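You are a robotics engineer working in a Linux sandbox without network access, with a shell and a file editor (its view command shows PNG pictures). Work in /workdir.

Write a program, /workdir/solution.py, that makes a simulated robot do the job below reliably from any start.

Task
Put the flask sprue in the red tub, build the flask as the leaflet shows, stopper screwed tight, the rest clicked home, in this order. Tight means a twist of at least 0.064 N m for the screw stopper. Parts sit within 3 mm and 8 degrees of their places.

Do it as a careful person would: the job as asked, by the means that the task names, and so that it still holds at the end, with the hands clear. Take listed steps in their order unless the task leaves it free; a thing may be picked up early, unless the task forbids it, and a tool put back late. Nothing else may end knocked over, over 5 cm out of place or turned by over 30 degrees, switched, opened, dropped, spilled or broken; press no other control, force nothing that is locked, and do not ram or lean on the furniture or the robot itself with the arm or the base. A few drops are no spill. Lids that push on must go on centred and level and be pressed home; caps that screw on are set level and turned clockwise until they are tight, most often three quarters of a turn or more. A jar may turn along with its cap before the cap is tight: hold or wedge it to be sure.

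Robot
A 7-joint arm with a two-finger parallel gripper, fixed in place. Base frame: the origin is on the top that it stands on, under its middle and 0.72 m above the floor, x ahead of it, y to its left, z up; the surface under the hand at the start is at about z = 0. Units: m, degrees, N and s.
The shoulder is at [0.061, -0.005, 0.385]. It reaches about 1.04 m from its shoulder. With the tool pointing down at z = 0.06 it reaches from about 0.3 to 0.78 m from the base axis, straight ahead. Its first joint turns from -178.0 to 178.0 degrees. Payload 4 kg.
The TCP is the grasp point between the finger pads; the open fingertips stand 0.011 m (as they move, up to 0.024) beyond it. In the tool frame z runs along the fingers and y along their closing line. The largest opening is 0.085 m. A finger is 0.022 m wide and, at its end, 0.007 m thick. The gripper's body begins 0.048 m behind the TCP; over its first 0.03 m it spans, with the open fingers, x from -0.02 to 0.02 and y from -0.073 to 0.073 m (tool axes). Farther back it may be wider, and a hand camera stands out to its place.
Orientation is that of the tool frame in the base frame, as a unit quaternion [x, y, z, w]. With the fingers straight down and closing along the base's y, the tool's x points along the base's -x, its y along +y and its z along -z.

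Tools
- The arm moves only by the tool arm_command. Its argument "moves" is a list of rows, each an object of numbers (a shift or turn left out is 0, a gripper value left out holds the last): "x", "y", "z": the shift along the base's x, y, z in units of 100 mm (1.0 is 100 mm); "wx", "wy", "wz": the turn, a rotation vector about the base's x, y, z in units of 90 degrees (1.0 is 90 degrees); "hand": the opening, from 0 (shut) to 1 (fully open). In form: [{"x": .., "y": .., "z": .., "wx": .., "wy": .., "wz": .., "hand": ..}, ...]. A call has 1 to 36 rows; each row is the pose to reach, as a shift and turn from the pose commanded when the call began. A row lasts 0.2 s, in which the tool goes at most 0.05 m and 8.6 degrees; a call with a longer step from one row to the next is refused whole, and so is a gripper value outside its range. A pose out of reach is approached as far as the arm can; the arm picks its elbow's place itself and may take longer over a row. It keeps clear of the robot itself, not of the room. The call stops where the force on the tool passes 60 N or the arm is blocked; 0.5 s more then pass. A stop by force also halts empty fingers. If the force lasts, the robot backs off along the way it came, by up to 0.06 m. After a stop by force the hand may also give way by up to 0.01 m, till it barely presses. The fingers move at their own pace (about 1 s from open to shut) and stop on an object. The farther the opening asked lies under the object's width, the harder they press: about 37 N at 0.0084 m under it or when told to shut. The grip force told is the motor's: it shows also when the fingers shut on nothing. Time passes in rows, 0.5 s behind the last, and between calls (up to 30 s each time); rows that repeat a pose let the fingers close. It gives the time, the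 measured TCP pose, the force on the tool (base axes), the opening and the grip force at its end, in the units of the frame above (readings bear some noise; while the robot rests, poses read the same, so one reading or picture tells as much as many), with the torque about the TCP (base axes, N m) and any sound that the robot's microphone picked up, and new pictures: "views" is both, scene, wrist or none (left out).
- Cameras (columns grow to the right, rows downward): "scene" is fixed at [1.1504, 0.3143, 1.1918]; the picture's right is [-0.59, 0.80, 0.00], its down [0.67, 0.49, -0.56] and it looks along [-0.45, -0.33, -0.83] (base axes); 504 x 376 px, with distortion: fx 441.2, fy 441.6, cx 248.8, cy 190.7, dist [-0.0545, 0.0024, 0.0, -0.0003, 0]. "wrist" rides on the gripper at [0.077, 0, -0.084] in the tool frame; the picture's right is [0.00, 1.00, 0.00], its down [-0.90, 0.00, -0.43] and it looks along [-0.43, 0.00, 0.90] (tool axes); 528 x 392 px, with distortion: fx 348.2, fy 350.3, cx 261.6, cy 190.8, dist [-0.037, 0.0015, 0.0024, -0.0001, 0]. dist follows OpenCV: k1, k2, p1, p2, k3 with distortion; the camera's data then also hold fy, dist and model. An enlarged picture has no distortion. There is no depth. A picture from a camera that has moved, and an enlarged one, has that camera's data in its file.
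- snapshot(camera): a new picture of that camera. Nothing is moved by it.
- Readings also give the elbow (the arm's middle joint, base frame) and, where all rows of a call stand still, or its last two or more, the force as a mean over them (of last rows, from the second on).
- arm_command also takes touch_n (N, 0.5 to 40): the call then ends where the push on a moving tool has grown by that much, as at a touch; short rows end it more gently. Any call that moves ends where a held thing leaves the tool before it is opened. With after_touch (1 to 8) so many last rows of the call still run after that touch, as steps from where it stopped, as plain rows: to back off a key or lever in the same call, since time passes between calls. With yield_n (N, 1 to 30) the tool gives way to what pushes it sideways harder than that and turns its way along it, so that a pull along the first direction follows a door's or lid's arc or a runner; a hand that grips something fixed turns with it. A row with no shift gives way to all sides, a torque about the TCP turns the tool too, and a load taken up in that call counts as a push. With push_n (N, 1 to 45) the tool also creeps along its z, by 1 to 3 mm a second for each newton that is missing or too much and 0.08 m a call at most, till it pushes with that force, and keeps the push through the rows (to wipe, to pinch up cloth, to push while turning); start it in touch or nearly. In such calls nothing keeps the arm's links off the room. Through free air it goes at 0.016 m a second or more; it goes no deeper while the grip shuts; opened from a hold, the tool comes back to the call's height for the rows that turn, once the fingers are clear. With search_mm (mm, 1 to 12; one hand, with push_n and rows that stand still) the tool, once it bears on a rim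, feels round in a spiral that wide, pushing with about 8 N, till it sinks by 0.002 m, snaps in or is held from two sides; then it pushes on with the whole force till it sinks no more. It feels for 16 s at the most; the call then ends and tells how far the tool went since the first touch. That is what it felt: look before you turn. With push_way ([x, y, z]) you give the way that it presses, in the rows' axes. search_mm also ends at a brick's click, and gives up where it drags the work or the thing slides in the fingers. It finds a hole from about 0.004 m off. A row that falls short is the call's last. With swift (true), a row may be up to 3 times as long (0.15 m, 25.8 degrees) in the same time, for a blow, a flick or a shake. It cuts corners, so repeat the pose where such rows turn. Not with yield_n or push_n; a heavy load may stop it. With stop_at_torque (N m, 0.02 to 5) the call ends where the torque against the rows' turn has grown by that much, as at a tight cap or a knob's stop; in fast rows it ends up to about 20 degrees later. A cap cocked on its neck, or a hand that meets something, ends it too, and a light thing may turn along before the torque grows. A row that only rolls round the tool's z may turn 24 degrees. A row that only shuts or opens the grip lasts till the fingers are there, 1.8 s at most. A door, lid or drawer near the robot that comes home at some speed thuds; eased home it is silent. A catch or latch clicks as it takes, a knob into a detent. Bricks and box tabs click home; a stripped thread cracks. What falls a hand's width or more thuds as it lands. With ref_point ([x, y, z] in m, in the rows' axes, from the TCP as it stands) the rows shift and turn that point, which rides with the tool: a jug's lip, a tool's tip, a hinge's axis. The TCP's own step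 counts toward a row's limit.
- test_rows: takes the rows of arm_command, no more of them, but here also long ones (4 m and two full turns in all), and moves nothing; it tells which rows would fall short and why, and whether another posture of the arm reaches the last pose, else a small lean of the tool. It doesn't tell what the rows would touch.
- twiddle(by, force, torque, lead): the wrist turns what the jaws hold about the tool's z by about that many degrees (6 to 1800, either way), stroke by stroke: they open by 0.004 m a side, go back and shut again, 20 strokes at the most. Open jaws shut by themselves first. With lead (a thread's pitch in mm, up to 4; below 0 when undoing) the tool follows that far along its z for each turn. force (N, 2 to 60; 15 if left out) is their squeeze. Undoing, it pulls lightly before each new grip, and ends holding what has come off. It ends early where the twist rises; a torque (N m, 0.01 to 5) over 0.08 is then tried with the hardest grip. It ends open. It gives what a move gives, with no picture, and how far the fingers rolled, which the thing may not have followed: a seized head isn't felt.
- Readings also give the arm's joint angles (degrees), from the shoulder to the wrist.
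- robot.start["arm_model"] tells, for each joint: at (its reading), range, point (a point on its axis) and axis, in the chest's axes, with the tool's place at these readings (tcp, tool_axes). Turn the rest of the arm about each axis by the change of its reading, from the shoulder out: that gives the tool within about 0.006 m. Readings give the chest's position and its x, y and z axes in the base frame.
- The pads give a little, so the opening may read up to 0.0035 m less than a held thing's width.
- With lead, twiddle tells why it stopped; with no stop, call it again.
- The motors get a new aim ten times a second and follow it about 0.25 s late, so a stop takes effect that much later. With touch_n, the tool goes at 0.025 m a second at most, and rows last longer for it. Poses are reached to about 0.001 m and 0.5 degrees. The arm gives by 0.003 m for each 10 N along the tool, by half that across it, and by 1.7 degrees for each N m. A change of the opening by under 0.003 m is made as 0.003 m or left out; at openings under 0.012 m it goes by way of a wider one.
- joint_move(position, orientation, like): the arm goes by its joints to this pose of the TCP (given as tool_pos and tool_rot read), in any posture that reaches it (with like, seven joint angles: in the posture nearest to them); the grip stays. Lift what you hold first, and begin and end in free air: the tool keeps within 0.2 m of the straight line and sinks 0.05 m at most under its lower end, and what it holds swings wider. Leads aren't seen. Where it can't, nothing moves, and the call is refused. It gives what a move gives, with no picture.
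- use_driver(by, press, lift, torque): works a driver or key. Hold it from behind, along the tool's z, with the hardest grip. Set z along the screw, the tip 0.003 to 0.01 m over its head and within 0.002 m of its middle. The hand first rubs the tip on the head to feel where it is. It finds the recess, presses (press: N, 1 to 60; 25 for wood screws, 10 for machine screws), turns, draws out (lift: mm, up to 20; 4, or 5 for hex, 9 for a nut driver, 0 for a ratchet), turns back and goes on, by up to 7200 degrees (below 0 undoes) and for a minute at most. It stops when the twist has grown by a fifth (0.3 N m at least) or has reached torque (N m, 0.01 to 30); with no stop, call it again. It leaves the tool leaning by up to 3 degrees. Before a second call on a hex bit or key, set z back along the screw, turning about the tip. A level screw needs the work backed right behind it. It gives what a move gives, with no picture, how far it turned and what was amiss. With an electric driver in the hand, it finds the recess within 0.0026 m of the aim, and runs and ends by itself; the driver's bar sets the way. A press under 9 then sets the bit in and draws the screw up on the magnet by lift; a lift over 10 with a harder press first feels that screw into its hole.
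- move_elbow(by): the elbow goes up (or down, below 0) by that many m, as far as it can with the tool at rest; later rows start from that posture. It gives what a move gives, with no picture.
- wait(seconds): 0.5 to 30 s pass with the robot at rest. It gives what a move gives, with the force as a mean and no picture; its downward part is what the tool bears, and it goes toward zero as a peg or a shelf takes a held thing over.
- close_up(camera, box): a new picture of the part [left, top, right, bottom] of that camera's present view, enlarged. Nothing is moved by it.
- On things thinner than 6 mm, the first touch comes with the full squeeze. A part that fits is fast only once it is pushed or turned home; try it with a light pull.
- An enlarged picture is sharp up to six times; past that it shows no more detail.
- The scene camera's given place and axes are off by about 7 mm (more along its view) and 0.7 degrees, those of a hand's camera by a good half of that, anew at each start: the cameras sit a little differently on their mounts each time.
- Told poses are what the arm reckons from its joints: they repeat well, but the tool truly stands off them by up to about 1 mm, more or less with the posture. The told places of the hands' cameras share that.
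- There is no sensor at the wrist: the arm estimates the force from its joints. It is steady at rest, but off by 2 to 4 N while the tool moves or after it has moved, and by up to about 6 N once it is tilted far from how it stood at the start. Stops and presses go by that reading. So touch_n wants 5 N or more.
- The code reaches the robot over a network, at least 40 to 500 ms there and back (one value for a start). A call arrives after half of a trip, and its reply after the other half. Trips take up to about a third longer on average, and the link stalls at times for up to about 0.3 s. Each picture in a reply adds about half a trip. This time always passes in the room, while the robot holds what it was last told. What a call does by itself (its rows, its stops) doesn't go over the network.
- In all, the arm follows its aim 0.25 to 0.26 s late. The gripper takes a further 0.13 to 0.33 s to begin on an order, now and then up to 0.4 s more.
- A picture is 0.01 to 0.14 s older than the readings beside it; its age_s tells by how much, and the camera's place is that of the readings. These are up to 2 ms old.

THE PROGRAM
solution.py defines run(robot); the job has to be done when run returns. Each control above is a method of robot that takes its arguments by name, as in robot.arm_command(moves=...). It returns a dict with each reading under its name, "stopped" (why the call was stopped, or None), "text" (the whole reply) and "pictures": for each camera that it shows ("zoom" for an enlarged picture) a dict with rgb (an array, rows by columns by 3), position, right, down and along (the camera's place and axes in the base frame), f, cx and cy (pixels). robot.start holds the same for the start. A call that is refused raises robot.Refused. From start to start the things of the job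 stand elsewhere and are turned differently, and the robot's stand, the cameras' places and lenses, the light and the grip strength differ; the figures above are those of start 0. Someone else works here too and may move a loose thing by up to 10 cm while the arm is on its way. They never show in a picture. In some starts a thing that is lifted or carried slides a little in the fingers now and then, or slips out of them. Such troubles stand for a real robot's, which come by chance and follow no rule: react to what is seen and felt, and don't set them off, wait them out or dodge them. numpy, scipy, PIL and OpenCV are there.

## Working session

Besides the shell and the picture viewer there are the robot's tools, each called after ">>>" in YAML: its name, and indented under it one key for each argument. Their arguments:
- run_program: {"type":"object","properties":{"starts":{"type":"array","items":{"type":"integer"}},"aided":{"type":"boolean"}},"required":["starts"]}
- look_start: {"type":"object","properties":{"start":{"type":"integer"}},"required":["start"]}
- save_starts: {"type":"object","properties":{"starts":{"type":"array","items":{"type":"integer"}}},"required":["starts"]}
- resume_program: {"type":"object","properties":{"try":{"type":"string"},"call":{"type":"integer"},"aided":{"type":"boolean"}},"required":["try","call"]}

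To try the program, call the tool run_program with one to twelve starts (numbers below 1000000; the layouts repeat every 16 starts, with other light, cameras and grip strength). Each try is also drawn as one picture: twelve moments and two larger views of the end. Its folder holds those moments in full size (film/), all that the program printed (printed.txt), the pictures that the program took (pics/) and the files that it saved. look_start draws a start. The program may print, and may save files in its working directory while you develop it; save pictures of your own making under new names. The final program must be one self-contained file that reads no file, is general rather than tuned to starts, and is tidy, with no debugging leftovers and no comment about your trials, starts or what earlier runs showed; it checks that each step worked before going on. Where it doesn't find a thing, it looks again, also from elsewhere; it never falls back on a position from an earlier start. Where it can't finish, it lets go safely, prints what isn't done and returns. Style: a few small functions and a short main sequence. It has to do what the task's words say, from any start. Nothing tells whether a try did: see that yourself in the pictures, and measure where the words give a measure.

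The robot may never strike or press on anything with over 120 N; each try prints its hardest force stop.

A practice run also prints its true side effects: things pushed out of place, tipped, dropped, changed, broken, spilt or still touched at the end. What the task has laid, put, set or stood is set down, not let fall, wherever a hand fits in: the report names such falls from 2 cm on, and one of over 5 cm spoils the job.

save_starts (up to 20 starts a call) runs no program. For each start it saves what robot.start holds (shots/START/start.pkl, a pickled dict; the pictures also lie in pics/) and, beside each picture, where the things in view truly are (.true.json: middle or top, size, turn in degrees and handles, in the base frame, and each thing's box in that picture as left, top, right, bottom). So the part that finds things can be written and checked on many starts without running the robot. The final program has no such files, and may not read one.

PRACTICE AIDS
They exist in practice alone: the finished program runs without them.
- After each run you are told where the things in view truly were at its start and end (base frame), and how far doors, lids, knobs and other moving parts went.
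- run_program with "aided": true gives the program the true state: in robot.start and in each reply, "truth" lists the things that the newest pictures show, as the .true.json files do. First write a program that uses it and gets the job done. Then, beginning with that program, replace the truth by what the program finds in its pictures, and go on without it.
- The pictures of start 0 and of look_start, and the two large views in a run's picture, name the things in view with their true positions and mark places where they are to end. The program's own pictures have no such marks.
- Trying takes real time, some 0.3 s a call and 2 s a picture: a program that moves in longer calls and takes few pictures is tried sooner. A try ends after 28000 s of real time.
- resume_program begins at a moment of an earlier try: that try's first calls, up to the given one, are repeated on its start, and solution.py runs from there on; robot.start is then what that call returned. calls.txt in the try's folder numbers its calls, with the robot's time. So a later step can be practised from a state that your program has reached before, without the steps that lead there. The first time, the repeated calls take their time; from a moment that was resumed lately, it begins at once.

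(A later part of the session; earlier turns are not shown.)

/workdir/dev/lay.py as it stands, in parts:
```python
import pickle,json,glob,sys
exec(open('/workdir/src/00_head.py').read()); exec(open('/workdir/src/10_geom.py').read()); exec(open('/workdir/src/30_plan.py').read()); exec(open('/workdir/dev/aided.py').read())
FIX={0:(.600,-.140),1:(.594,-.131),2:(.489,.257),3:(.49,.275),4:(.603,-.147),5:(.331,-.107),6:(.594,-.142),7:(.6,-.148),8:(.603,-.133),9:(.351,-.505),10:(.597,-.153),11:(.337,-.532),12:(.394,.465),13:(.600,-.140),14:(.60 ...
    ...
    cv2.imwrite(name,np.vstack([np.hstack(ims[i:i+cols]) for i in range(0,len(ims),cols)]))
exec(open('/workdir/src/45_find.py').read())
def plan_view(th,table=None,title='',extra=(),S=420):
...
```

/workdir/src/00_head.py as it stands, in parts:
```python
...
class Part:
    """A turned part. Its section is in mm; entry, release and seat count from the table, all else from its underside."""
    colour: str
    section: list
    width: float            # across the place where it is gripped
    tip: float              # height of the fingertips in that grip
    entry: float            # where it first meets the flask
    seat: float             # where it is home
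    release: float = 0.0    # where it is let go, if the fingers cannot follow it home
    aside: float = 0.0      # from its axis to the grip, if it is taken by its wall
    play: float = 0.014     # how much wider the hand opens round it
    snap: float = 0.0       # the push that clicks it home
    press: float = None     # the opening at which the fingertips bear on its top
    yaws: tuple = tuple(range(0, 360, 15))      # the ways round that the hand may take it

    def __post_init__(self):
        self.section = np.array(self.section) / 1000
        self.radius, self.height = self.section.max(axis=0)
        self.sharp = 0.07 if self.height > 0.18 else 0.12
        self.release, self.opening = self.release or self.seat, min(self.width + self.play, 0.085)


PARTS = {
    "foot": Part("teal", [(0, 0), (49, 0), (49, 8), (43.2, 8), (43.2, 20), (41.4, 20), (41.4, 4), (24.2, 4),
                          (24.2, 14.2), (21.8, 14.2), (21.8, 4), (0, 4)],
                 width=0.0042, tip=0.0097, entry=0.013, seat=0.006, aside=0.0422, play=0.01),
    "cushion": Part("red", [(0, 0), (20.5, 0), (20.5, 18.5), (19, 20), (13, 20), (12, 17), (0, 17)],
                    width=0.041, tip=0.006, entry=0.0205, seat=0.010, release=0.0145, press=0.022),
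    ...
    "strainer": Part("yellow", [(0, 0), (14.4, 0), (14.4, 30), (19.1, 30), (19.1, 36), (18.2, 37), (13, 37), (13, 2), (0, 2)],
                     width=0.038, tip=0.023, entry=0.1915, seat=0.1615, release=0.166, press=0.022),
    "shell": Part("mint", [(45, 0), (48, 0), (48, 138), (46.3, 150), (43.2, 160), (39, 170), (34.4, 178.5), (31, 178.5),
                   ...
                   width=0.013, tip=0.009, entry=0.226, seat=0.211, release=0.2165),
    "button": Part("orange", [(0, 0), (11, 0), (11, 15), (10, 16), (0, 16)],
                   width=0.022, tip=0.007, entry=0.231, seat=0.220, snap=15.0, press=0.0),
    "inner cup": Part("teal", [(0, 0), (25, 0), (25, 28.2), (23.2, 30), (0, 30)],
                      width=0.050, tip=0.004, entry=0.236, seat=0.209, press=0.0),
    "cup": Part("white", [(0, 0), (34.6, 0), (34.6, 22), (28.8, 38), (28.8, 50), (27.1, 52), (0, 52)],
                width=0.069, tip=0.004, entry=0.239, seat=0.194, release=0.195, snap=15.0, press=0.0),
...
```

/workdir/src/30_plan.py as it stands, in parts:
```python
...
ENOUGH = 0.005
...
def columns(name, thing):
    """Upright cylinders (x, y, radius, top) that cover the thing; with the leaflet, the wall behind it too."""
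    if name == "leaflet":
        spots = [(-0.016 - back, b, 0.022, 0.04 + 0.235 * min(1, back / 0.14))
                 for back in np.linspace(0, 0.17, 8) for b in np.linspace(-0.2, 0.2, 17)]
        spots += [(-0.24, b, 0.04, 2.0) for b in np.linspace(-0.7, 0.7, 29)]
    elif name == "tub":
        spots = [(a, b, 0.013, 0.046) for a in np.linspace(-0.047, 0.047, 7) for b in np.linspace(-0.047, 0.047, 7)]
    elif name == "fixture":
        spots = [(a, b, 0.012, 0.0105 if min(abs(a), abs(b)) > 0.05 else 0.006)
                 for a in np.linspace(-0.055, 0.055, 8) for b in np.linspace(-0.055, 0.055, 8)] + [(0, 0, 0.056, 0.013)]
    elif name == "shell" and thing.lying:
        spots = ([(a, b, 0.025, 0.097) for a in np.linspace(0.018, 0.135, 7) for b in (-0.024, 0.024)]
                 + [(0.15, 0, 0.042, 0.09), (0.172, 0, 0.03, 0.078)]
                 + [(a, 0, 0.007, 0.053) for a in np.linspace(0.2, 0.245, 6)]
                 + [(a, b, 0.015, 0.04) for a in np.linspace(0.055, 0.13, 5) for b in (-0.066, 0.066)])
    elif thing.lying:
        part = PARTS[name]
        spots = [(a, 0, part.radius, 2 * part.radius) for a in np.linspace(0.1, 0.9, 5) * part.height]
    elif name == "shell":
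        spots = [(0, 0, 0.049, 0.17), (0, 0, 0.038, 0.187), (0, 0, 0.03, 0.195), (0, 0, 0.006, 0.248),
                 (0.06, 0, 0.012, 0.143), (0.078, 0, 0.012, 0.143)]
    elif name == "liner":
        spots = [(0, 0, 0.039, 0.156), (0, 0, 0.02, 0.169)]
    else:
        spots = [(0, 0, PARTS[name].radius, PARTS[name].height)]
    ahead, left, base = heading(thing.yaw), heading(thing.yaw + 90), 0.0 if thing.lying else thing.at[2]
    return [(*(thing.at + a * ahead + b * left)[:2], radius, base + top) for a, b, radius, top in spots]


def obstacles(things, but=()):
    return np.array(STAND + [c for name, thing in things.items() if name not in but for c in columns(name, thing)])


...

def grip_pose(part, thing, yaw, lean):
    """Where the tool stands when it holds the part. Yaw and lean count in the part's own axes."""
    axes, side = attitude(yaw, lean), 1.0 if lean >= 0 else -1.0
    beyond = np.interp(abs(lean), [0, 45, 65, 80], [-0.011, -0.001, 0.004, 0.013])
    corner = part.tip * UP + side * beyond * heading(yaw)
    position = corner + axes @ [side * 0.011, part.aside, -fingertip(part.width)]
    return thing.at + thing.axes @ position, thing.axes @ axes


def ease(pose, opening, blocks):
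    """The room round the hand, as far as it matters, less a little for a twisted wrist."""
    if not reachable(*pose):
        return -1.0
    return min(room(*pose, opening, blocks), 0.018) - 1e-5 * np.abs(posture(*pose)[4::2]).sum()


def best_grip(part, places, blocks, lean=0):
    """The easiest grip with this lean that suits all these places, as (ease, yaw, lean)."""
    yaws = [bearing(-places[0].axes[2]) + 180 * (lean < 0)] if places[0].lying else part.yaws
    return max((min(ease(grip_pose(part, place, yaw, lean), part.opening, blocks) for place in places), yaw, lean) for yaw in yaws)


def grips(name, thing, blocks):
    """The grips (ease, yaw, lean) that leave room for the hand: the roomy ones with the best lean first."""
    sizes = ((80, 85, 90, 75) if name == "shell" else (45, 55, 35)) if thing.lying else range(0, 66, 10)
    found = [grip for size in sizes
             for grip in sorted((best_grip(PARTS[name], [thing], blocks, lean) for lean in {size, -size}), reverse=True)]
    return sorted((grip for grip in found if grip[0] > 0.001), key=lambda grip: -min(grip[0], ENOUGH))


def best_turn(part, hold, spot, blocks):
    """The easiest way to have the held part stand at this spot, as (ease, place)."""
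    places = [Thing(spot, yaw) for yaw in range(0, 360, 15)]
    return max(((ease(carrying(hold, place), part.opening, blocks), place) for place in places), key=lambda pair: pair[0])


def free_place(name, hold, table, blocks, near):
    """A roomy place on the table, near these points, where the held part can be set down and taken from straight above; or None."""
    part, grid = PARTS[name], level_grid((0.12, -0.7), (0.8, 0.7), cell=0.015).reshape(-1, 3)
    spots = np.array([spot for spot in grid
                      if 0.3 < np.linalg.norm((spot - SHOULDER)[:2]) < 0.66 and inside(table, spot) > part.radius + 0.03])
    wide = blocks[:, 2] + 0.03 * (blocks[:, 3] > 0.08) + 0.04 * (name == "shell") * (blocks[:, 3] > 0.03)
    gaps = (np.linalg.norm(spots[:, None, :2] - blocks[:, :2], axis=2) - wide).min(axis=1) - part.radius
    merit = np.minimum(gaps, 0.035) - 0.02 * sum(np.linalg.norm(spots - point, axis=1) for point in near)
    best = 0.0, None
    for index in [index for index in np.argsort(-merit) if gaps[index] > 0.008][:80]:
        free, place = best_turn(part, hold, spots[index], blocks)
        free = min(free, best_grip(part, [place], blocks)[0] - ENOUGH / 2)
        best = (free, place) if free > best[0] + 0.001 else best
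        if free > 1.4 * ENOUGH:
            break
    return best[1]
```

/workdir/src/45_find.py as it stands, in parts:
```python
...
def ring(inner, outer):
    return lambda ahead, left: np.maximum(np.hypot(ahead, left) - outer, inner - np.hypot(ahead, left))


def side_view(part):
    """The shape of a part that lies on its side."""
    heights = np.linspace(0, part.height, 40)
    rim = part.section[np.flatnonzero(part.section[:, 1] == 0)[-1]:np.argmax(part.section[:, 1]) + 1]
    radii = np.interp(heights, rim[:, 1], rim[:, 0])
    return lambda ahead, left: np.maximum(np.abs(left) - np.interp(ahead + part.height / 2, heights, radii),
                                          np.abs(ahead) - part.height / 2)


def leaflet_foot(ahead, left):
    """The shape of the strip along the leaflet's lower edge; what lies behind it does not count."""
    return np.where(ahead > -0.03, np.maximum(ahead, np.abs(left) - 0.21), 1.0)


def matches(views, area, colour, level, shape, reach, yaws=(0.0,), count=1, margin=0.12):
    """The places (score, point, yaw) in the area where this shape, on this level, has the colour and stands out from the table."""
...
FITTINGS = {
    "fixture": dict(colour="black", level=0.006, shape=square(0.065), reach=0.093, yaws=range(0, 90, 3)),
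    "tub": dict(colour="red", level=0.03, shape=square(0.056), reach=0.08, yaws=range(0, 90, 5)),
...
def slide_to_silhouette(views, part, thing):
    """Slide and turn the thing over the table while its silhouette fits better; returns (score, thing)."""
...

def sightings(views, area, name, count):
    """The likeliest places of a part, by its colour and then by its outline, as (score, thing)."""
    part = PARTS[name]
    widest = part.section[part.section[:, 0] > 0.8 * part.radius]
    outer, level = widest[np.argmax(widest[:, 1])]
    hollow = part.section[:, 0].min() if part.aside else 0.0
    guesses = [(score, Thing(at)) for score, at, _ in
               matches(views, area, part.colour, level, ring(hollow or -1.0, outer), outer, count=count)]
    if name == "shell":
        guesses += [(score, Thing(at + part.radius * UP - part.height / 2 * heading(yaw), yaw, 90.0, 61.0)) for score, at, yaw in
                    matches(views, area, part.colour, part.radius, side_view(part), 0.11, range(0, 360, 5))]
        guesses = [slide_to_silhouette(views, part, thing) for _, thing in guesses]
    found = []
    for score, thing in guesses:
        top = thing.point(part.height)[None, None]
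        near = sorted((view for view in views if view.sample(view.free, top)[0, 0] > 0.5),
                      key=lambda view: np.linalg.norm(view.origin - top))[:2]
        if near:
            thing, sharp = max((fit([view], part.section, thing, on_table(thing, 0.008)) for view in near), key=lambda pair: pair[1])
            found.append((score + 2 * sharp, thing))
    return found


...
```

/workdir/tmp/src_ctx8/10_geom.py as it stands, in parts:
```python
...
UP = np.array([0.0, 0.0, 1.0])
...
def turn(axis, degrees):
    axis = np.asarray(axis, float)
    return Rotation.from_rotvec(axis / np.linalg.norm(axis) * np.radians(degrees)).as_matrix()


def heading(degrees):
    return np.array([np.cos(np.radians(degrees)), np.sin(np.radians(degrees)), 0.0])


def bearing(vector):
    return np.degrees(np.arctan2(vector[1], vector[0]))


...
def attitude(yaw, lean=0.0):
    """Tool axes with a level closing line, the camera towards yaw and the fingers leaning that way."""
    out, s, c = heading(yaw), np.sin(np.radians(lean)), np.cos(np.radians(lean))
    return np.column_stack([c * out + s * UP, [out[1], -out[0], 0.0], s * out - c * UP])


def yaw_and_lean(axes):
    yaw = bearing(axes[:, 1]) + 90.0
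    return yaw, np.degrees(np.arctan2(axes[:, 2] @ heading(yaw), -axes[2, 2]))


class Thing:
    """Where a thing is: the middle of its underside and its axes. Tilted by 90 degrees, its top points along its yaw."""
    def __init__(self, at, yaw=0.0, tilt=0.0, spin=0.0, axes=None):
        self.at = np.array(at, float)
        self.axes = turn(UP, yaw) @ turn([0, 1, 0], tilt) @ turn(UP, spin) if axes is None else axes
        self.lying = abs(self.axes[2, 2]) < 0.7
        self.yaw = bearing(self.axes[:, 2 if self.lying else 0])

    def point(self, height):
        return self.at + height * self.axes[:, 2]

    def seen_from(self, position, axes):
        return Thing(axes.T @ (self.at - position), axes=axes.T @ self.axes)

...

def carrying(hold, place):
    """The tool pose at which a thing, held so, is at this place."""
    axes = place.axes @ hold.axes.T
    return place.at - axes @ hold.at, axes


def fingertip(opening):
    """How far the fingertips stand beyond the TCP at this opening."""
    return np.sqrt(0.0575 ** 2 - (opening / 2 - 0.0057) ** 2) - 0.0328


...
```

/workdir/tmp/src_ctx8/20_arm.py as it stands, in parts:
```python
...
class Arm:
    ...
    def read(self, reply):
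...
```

View /workdir/tmp/a.png

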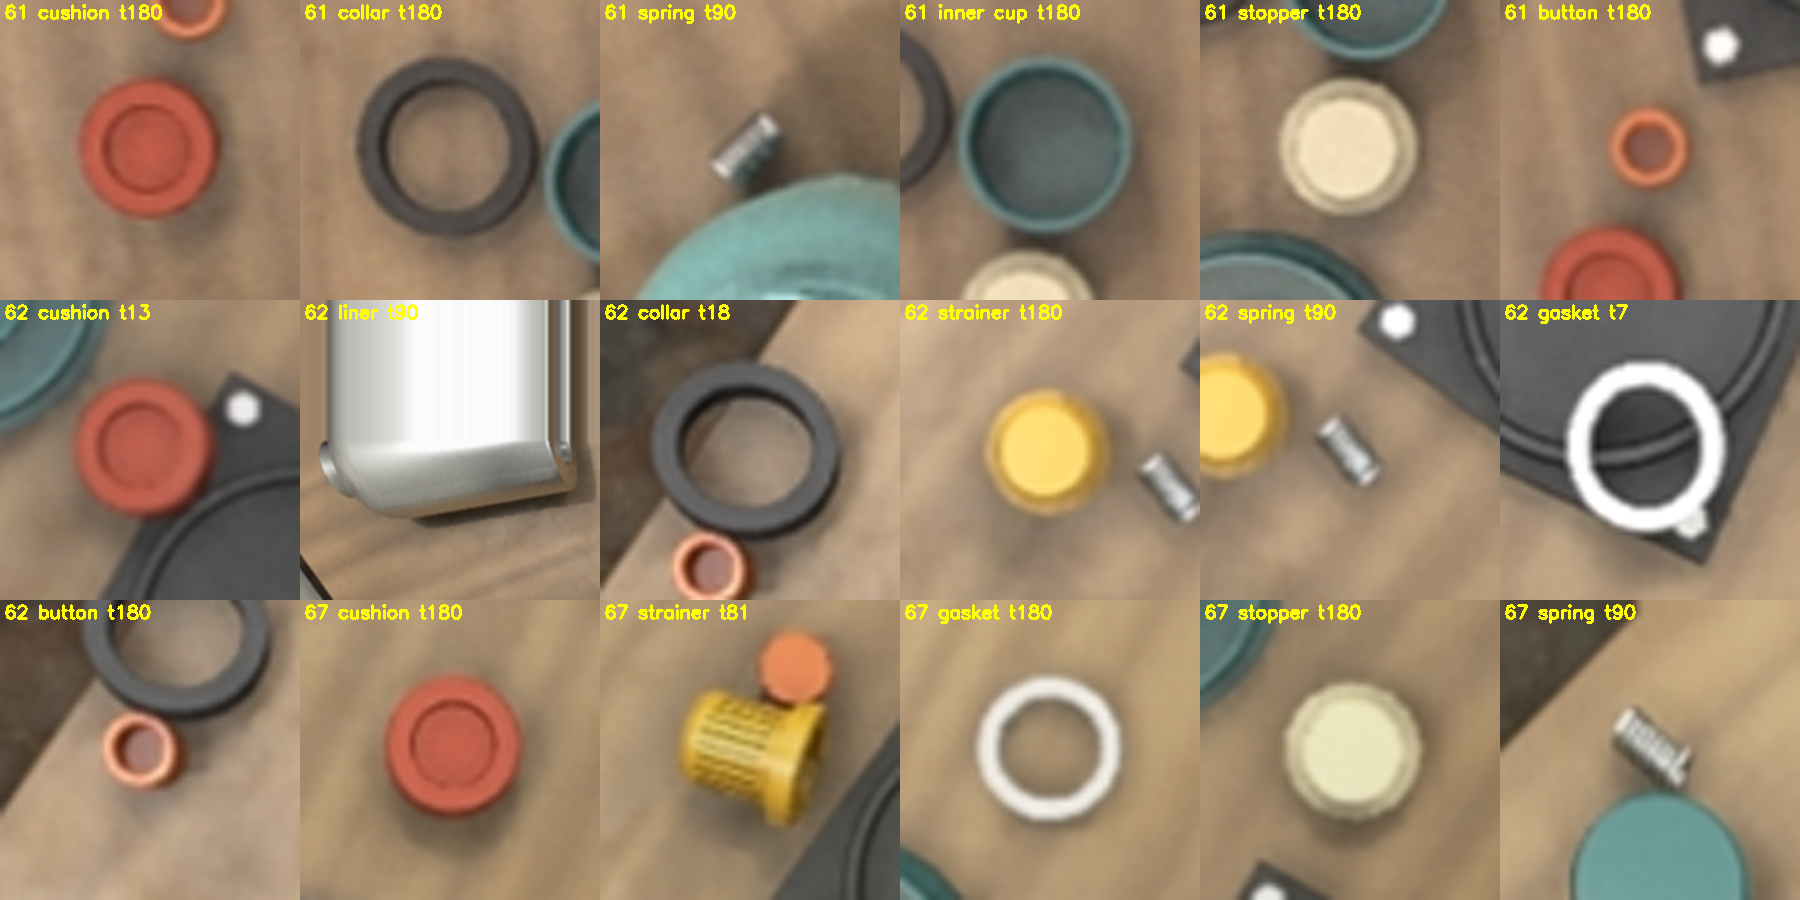

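```bash
cd /workdir && python - <<'E'
def sub(p,*pairs):
    s=open(p).read()
    for a,b in pairs:
        assert s.count(a)==1,(p,a,s.count(a)); s=s.replace(a,b)
    open(p,'w').write(s)
def cut(p,a,b,new):
    s=open(p).read(); i=s.index(a); j=s.index(b,i) if b else len(s); open(p,'w').write(s[:i]+new+s[j:])
open('dev/ed.py','w').write('''def sub(p,*pairs):
    p='/workdir/src/'+p; s=open(p).read()
    for a,b in pairs:
        assert s.count(a)==1,(p,a,s.count(a)); s=s.replace(a,b)
    open(p,'w').write(s)
def cut(p,a,b,new):
    p='/workdir/src/'+p; s=open(p).read(); i=s.index(a); j=s.index(b,i) if b else len(s); open(p,'w').write(s[:i]+new+s[j:])
''')
exec(open('dev/ed.py').read())
sub('00_head.py',
 ("    yaws: tuple = tuple(range(0, 360, 15))      # the ways round that the hand may take it\n",
  "    lies: float = 90.0      # its tilt when it has fallen over\n    yaws: tuple = tuple(range(0, 360, 15))      # the ways round that the hand may take it\n"),
 ("        self.sharp = 0.07","        self.shoulder = self.section[self.section[:, 0] == self.radius, 1].max()\n        self.sharp = 0.07"),
 ("[(0, 0), (20.5, 0), (20.5, 18.5), (19, 20), (13, 20), (12, 17), (0, 17)],","[(0, 3), (12, 3), (13, 0), (19, 0), (20.5, 1.5), (20.5, 18.5), (19, 20), (13, 20), (12, 17), (0, 17)],"),
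 ("seat=0.1615, release=0.166, press=0.022)","seat=0.1615, release=0.166, press=0.022, lies=81.0)"),
 ("[(0, 0), (11, 0), (11, 15), (10, 16), (0, 16)]","[(0, 11), (7.3, 11), (7.3, 0), (11, 0), (11, 15), (10, 16), (0, 16)]"),
 ("[(0, 0), (25, 0), (25, 28.2), (23.2, 30), (0, 30)]","[(0, 28), (22.7, 28), (22.7, 0), (25, 0), (25, 28.2), (23.2, 30), (0, 30)]"),
 ("[(0, 0), (34.6, 0), (34.6, 22), (28.8, 38), (28.8, 50), (27.1, 52), (0, 52)]","[(0, 50), (26.6, 50), (26.6, 38), (32.4, 22), (32.4, 0), (34.6, 0), (34.6, 22), (28.8, 38), (28.8, 50),\n                          (27.1, 52), (0, 52)]"),
 ("snap=15.0, press=0.0),\n}","snap=15.0, press=0.0, lies=102.0),\n}"))
sub('10_geom.py',
 ("        self.lying = abs(self.axes[2, 2]) < 0.7\n","        self.upright, self.lying = self.axes[2, 2] > 0.7, abs(self.axes[2, 2]) <= 0.7\n"),
 ("def carrying(hold, place):",'''def resting(part, spot, axes):
    """The part as it rests with these axes, its middle over the spot."""
    depth = part.section @ [np.hypot(*axes[2, :2]), -axes[2, 2]]
    return Thing(spot - part.height / 2 * axes[:, 2] * [1, 1, 0] + depth.max() * UP, axes=axes)


def carrying(hold, place):'''))
sub('30_plan.py',("0.0 if thing.lying else thing.at[2]","thing.at[2] * thing.upright"),
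 ("    if name == \"leaflet\"","    if name == \"leaflet\""))
cut('30_plan.py','def grip_pose(','def ease(','''def grip_pose(part, thing, yaw, lean):
    """Where the tool stands when it holds the part. Yaw and lean count in the part's own axes, turned over if it is upside down."""
    axes, side, tip = attitude(yaw, lean), 1.0 if lean >= 0 else -1.0, part.tip
    beyond = np.interp(abs(lean), [0, 45, 65, 80], [-0.011, -0.001, 0.004, 0.013])
    if thing.lying:
        beyond = min(beyond, part.radius - 0.002 - 0.022 * np.cos(np.radians(lean)))
    elif not thing.upright:
        thing, tip = Thing(thing.point(part.height)), max(part.height - part.shoulder - 0.005, 0.002)
    position = tip * UP + side * beyond * heading(yaw) + axes @ [side * 0.011, part.aside, -fingertip(part.width)]
    return thing.at + thing.axes @ position, thing.axes @ axes


''')
sub('30_plan.py',
 ('''    sizes = ((80, 85, 90, 75) if name == "shell" else (45, 55, 35)) if thing.lying else range(0, 66, 10)\n''',
  '''    sizes = range(0, 66, 10) if thing.upright else (80, 85, 90, 75) if PARTS[name].height > 0.1 else (45, 55, 35)\n'''),
 ('''    """The easiest way to have the held part stand at this spot, as (ease, place)."""
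    places = [Thing(spot, yaw) for yaw in range(0, 360, 15)]
''','''    """The easiest way to have the held part stand at this spot, or lie there if it is held from below, as (ease, place)."""
    across, along = hold.axes[::2, 2]
    axes = attitude(0, bearing(-np.sign(across) * np.array([-across, along]))) @ hold.axes if along > 0.3 else np.eye(3)
    places = [resting(part, spot, turn(UP, yaw) @ axes) for yaw in range(0, 360, 15)]
'''),
 ("        free = min(free, best_grip(part, [place], blocks)[0] - ENOUGH / 2)","        free = min(free, best_grip(part, [place], blocks, 45 * place.lying)[0] - ENOUGH / 2)"),
 ("can be set down and taken from straight above; or None","can be set down and taken again; or None"))
sub('45_find.py',("reach=0.093, yaws=range(0, 90, 3))","reach=0.093, yaws=range(0, 90, 3), margin=-0.06)"))
cut('45_find.py','def side_view(','def leaflet_foot(','''def side_view(part):
    """The shape of a part that lies on its side."""
    rim = part.section[np.flatnonzero(part.section[:, 1] == 0)[-1]:np.argmax(part.section[:, 1]) + 1]
    return lambda ahead, left: np.maximum(np.abs(left) - np.interp(ahead + part.height / 2, rim[:, 1], rim[:, 0]),
                                          np.abs(ahead) - part.height / 2)


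''')
cut('45_find.py','def sightings(','    found = []\n    for score, thing in guesses','''def sightings(views, area, name, fallen):
    """The likeliest places of a part, by its colour and then by its outline, as (score, thing)."""
    part = PARTS[name]
    widest = part.section[part.section[:, 0] > 0.8 * part.radius]
    outer, level = widest[np.argmax(widest[:, 1])]
    hollow = part.section[:, 0].min() if part.aside else -1.0
    guesses = [(score, Thing(at)) for score, at, _ in matches(views, area, part.colour, level, ring(hollow, outer), outer, count=3)]
    if fallen or name == "shell":
        things = [thing for _, thing in guesses]
        things += [resting(part, thing.at, turn([1, 0, 0], 180)) for thing in things if part.height < 0.1]
        things += [resting(part, at, Thing(at, yaw, part.lies, 61.0).axes) for _, at, yaw in
                   matches(views, area, part.colour, part.radius, side_view(part), np.hypot(part.radius, part.height / 2), range(0, 360, 5))]
        guesses = [slide_to_silhouette(views, part, thing) for thing in things]
''')
E
python - <<'E'
exec(open('/workdir/dev/lay.py').read())
part=PARTS['cup']; t=resting(part,np.array([.5,0,0]),turn([1,0,0],180))
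for lean in (45,-45,55):
    p,a=grip_pose(part,t,0,lean); h=t.seen_from(p,a); e,pl=best_turn(part,h,np.array([.5,0,0]),obstacles({})); P,A=carrying(h,pl)
    print(np.round(p,3),yaw_and_lean(a),e,np.round(pl.at,3),np.round(pl.axes[:,2],2),np.round(P,3),yaw_and_lean(A),[ (round(x[0],3),round(x[1]),x[2]) for x in grips('cup',pl,obstacles({}))])
E
```

```text
[ 0.495 -0.     0.045] (np.float64(0.0), np.float64(45.0)) 0.01737924551036633 [0.5   0.    0.052] [ 0. -0. -1.] [ 0.495 -0.003  0.045] (np.float64(29.999999999999993), np.float64(45.0)) [(np.float64(0.018), 0, -45), (np.float64(0.017), 30, 45), (np.float64(0.017), 315, 55), (np.float64(0.009), 30, -55), (np.float64(0.018), 0, -35), (np.float64(0.017), 330, 35)]
[ 0.505 -0.     0.045] (np.float64(0.0), np.float64(-45.0)) 0.018 [0.5   0.    0.052] [-0. -0. -1.] [ 0.505 -0.     0.045] (np.float64(0.0), np.float64(-45.00000000000001)) [(np.float64(0.018), 0, -45), (np.float64(0.017), 30, 45), (np.float64(0.017), 315, 55), (np.float64(0.009), 30, -55), (np.float64(0.018), 0, -35), (np.float64(0.017), 330, 35)]
[ 0.494 -0.     0.044] (np.float64(0.0), np.float64(55.0)) 0.01773198638246782 [0.509 0.002 0.058] [-0.33 -0.09 -0.94] [0.5   0.    0.052] (np.float64(15.0), np.float64(35.0)) [(np.float64(0.018), 0, -45), (np.float64(0.017), 315, 45), (np.float64(0.018), 330, -55), (np.float64(0.017), 315, 55), (np.float64(0.018), 0, -35), (np.float64(0.017), 330, 35)]
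```

```bash
cd /workdir && wc -l src/*.py && cat src/00_head.py src/10_geom.py
```

```text
   93 src/00_head.py
  122 src/10_geom.py
   86 src/20_arm.py
  184 src/30_plan.py
  193 src/40_see.py
  165 src/45_find.py
  193 src/50_handle.py
  339 src/60_job.py
 1375 total
"""Take the sprue out of the flask's shell, put it in the tub and build the flask on its fixture."""
import contextlib
import itertools
import re
from dataclasses import dataclass

import cv2
import numpy as np
from scipy.optimize import least_squares
from scipy.spatial.transform import Rotation


class Trouble(Exception):
    """A step did not work."""


# ---------------------------------------------------------------- the parts

# Ranges of brightness, redness and blueness, counted from those of the table.
COLOURS = {
    "wood": [(-0.9, 0.45), (-0.07, 0.08), (-0.11, 0.08)],
    "red": [(-1.6, 0.2), (0.33, 0.9), (-0.06, 0.25)],
    "orange": [(-0.6, 0.6), (0.12, 0.5), (-0.5, -0.02)],
    "yellow": [(-0.7, 0.8), (-0.15, 0.14), (-0.9, -0.22)],
    "teal": [(-1.0, 0.55), (-0.9, -0.27), (0.1, 0.35)],
    "mint": [(-0.1, 0.9), (-0.7, -0.27), (0.1, 0.35)],
    "white": [(0.3, 1.2), (-0.25, -0.08), (-0.02, 0.3)],
    "paper": [(-0.5, 0.8), (-0.22, -0.09), (0.04, 0.25)],
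    "black": [(-2.5, -0.15), (-0.24, -0.08), (0.1, 0.3)],
    "steel": [(-2.5, 1.2), (-0.25, -0.1), (0.12, 0.3)],
}


@dataclass
class Part:
    """A turned part. Its section is in mm; entry, release and seat count from the table, all else from its underside."""
    colour: str
    section: list
    width: float            # across the place where it is gripped
    tip: float              # height of the fingertips in that grip
    entry: float            # where it first meets the flask
    seat: float             # where it is home
    release: float = 0.0    # where it is let go, if the fingers cannot follow it home
    aside: float = 0.0      # from its axis to the grip, if it is taken by its wall
    play: float = 0.014     # how much wider the hand opens round it
    snap: float = 0.0       # the push that clicks it home
    press: float = None     # the opening at which the fingertips bear on its top
    lies: float = 90.0      # its tilt when it has fallen over
    yaws: tuple = tuple(range(0, 360, 15))      # the ways round that the hand may take it

    def __post_init__(self):
        self.section = np.array(self.section) / 1000
        self.radius, self.height = self.section.max(axis=0)
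        self.shoulder = self.section[self.section[:, 0] == self.radius, 1].max()
        self.sharp = 0.07 if self.height > 0.18 else 0.12
        self.release, self.opening = self.release or self.seat, min(self.width + self.play, 0.085)


PARTS = {
    "foot": Part("teal", [(0, 0), (49, 0), (49, 8), (43.2, 8), (43.2, 20), (41.4, 20), (41.4, 4), (24.2, 4),
                          (24.2, 14.2), (21.8, 14.2), (21.8, 4), (0, 4)],
                 width=0.0042, tip=0.0097, entry=0.013, seat=0.006, aside=0.0422, play=0.01),
    "cushion": Part("red", [(0, 3), (12, 3), (13, 0), (19, 0), (20.5, 1.5), (20.5, 18.5), (19, 20), (13, 20), (12, 17), (0, 17)],
                    width=0.041, tip=0.006, entry=0.0205, seat=0.010, release=0.0145, press=0.022),
    "liner": Part("steel", [(0, 0), (39, 0), (39, 131), (37, 141), (33, 149), (27.2, 155.3), (19, 155.3), (19, 169),
                            (16.2, 169), (14.8, 167.5), (14.8, 156), (36, 130), (36, 10), (0, 10)],
                  width=0.038, tip=0.157, entry=0.031, seat=0.0225),
    "collar": Part("black", [(19.4, 0), (27, 0), (27, 10), (19.4, 10)],
                   width=0.0105, tip=0.002, entry=0.1915, seat=0.178, release=0.1895, aside=0.0217, play=0.01, press=0.042),
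    "strainer": Part("yellow", [(0, 0), (14.4, 0), (14.4, 30), (19.1, 30), (19.1, 36), (18.2, 37), (13, 37), (13, 2), (0, 2)],
                     width=0.038, tip=0.023, entry=0.1915, seat=0.1615, release=0.166, press=0.022, lies=81.0),
    "shell": Part("mint", [(45, 0), (48, 0), (48, 138), (46.3, 150), (43.2, 160), (39, 170), (34.4, 178.5), (31, 178.5),
                           (31, 185), (29.5, 186.5), (25.5, 186.5), (25.5, 195), (24.2, 195), (22.3, 192.5), (22.3, 185.5),
                           (20.6, 185), (20.6, 179), (31, 174), (45, 138)],
                  width=0.0515, tip=0.1875, entry=0.199, seat=0.014, snap=26.0, press=0.042,
                  yaws=(60, 75, 90, 105, 120, 240, 255, 270, 285, 300)),
    "gasket": Part("white", [(16.4, 0), (22, 0), (22, 8), (16.4, 8)],
                   width=0.0092, tip=0.0013, entry=0.209, seat=0.199, release=0.2077, aside=0.0174, play=0.008, snap=30.0, press=0.021),
    "stopper": Part("white", [(0, 0), (16, 0), (16, 11), (21, 11), (21, 25), (12.4, 25), (11.4, 24), (11.4, 20), (7, 20),
                              (7, 10), (0, 10)],
                    width=0.042, tip=0.006, entry=0.209, seat=0.2005, release=0.2065),
    "spring": Part("steel", [(4.2, 0), (6.6, 0), (6.6, 20), (4.2, 20)],
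                   width=0.013, tip=0.009, entry=0.226, seat=0.211, release=0.2165),
    "button": Part("orange", [(0, 11), (7.3, 11), (7.3, 0), (11, 0), (11, 15), (10, 16), (0, 16)],
                   width=0.022, tip=0.007, entry=0.231, seat=0.220, snap=15.0, press=0.0),
    "inner cup": Part("teal", [(0, 28), (22.7, 28), (22.7, 0), (25, 0), (25, 28.2), (23.2, 30), (0, 30)],
                      width=0.050, tip=0.004, entry=0.236, seat=0.209, press=0.0),
    "cup": Part("white", [(0, 50), (26.6, 50), (26.6, 38), (32.4, 22), (32.4, 0), (34.6, 0), (34.6, 22), (28.8, 38), (28.8, 50),
                          (27.1, 52), (0, 52)],
                width=0.069, tip=0.004, entry=0.239, seat=0.194, release=0.195, snap=15.0, press=0.0, lies=102.0),
}


# ---------------------------------------------------------------- geometry

UP = np.array([0.0, 0.0, 1.0])
SHOULDER = np.array([0.06, 0.0, 0.385])
UPPER_ARM, FOREARM, HAND = 0.4208, 0.3143, 0.3095
CAMERA_AT = np.array([0.077, 0.0, -0.0845])
CAMERA_AXES = np.array([[0.0, -0.903, -0.43], [1.0, 0.0, 0.0], [0.0, -0.43, 0.903]])


def turn(axis, degrees):
    axis = np.asarray(axis, float)
    return Rotation.from_rotvec(axis / np.linalg.norm(axis) * np.radians(degrees)).as_matrix()


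def heading(degrees):
    return np.array([np.cos(np.radians(degrees)), np.sin(np.radians(degrees)), 0.0])


def bearing(vector):
    return np.degrees(np.arctan2(vector[1], vector[0]))


def wrap(degrees):
    return (degrees + 180.0) % 360.0 - 180.0


def attitude(yaw, lean=0.0):
    """Tool axes with a level closing line, the camera towards yaw and the fingers leaning that way."""
    out, s, c = heading(yaw), np.sin(np.radians(lean)), np.cos(np.radians(lean))
    return np.column_stack([c * out + s * UP, [out[1], -out[0], 0.0], s * out - c * UP])


def yaw_and_lean(axes):
    yaw = bearing(axes[:, 1]) + 90.0
    return yaw, np.degrees(np.arctan2(axes[:, 2] @ heading(yaw), -axes[2, 2]))


class Thing:
    """Where a thing is: the middle of its underside and its axes. Tilted by 90 degrees, its top points along its yaw."""

    def __init__(self, at, yaw=0.0, tilt=0.0, spin=0.0, axes=None):
        self.at = np.array(at, float)
        self.axes = turn(UP, yaw) @ turn([0, 1, 0], tilt) @ turn(UP, spin) if axes is None else axes
        self.upright, self.lying = self.axes[2, 2] > 0.7, abs(self.axes[2, 2]) <= 0.7
        self.yaw = bearing(self.axes[:, 2 if self.lying else 0])

    def point(self, height):
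        return self.at + height * self.axes[:, 2]

    def seen_from(self, position, axes):
        return Thing(axes.T @ (self.at - position), axes=axes.T @ self.axes)

    def carried_to(self, position, axes):
        return Thing(position + axes @ self.at, axes=axes @ self.axes)


def resting(part, spot, axes):
    """The part as it rests with these axes, its middle over the spot."""
    depth = part.section @ [np.hypot(*axes[2, :2]), -axes[2, 2]]
    return Thing(spot - part.height / 2 * axes[:, 2] * [1, 1, 0] + depth.max() * UP, axes=axes)


def carrying(hold, place):
    """The tool pose at which a thing, held so, is at this place."""
    axes = place.axes @ hold.axes.T
    return place.at - axes @ hold.at, axes


def fingertip(opening):
    """How far the fingertips stand beyond the TCP at this opening."""
    return np.sqrt(0.0575 ** 2 - (opening / 2 - 0.0057) ** 2) - 0.0328


def posture(position, axes, like=(0.0,) * 7):
    """The joint angles for this tool pose with the elbow up and the wrist turned most like that."""
    arm = position - HAND * axes[:, 2] - SHOULDER
    span = np.linalg.norm(arm)
    bend = np.arccos(np.clip((span ** 2 - UPPER_ARM ** 2 - FOREARM ** 2) / (2 * UPPER_ARM * FOREARM), -1.0, 1.0))
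    lift = np.arccos(arm[2] / span) - np.arctan2(FOREARM * np.sin(bend), UPPER_ARM + FOREARM * np.cos(bend))
    local = attitude(bearing(arm), 180.0 - np.degrees(lift + bend)).T @ axes
    wrists = [np.degrees([np.arctan2(side * local[1, 2], -side * local[0, 2]),
                          side * np.arccos(np.clip(local[2, 2], -1.0, 1.0)),
                          np.arctan2(side * local[2, 1], side * local[2, 0])]) for side in (1, -1)]
    wrist = min(wrists, key=lambda angles: abs(angles[0] - like[4]))
    return np.r_[bearing(arm), np.degrees(lift), 0.0, np.degrees(bend), wrist]


def stance(joints):
    """Tool position, tool axes, elbow and wrist at these joint angles."""
    angles = np.radians(joints) * [1, 1, -1, 1, -1, 1, -1]
    axes, points = np.eye(3), [SHOULDER]
    for length, pair in zip((UPPER_ARM, FOREARM, HAND), angles[:6].reshape(3, 2)):
        axes = axes @ Rotation.from_euler("ZY", pair).as_matrix()
        points.append(points[-1] + length * axes[:, 2])
    return points[3], axes @ turn(UP, 180.0 - joints[6]), points[1], points[2]


def within_reach(position, axes):
    """The nearest position on the same level at which the wrist is neither too far nor too near."""
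    arm = position - HAND * axes[:, 2] - SHOULDER
    least, most = np.sqrt(np.maximum(np.array([0.272, 0.724]) ** 2 - arm[2] ** 2, 0.01))
    out = np.hypot(arm[0], arm[1])
    return position + heading(bearing(arm)) * (np.clip(out, least, most) - out)


def supple(position, axes, margin=0.0):
    """Whether the wrist's joints stay clear of their ends at this pose."""
    return (np.abs(posture(position, axes)[4:]) < np.array([170.0, 114.0, 170.0]) - margin).all()


def reachable(position, axes):
    """Whether the tool can take this pose and rise from it."""
    return all(np.allclose(within_reach(p, axes), p) and supple(p, axes, [20, 3, 3]) for p in (position, position + 0.06 * UP))


def line(start, end, step):
    """The poses from one pose to another, close enough together to be the rows of a move."""
    shift, spin = end[0] - start[0], Rotation.from_matrix(end[1] @ start[1].T).as_rotvec()
    count = int(max(np.linalg.norm(shift) / step, np.degrees(np.linalg.norm(spin)) / 7.5)) + 1
    return [(start[0] + shift * k, Rotation.from_rotvec(spin * k).as_matrix() @ start[1]) for k in np.arange(1, count + 1) / count]
```

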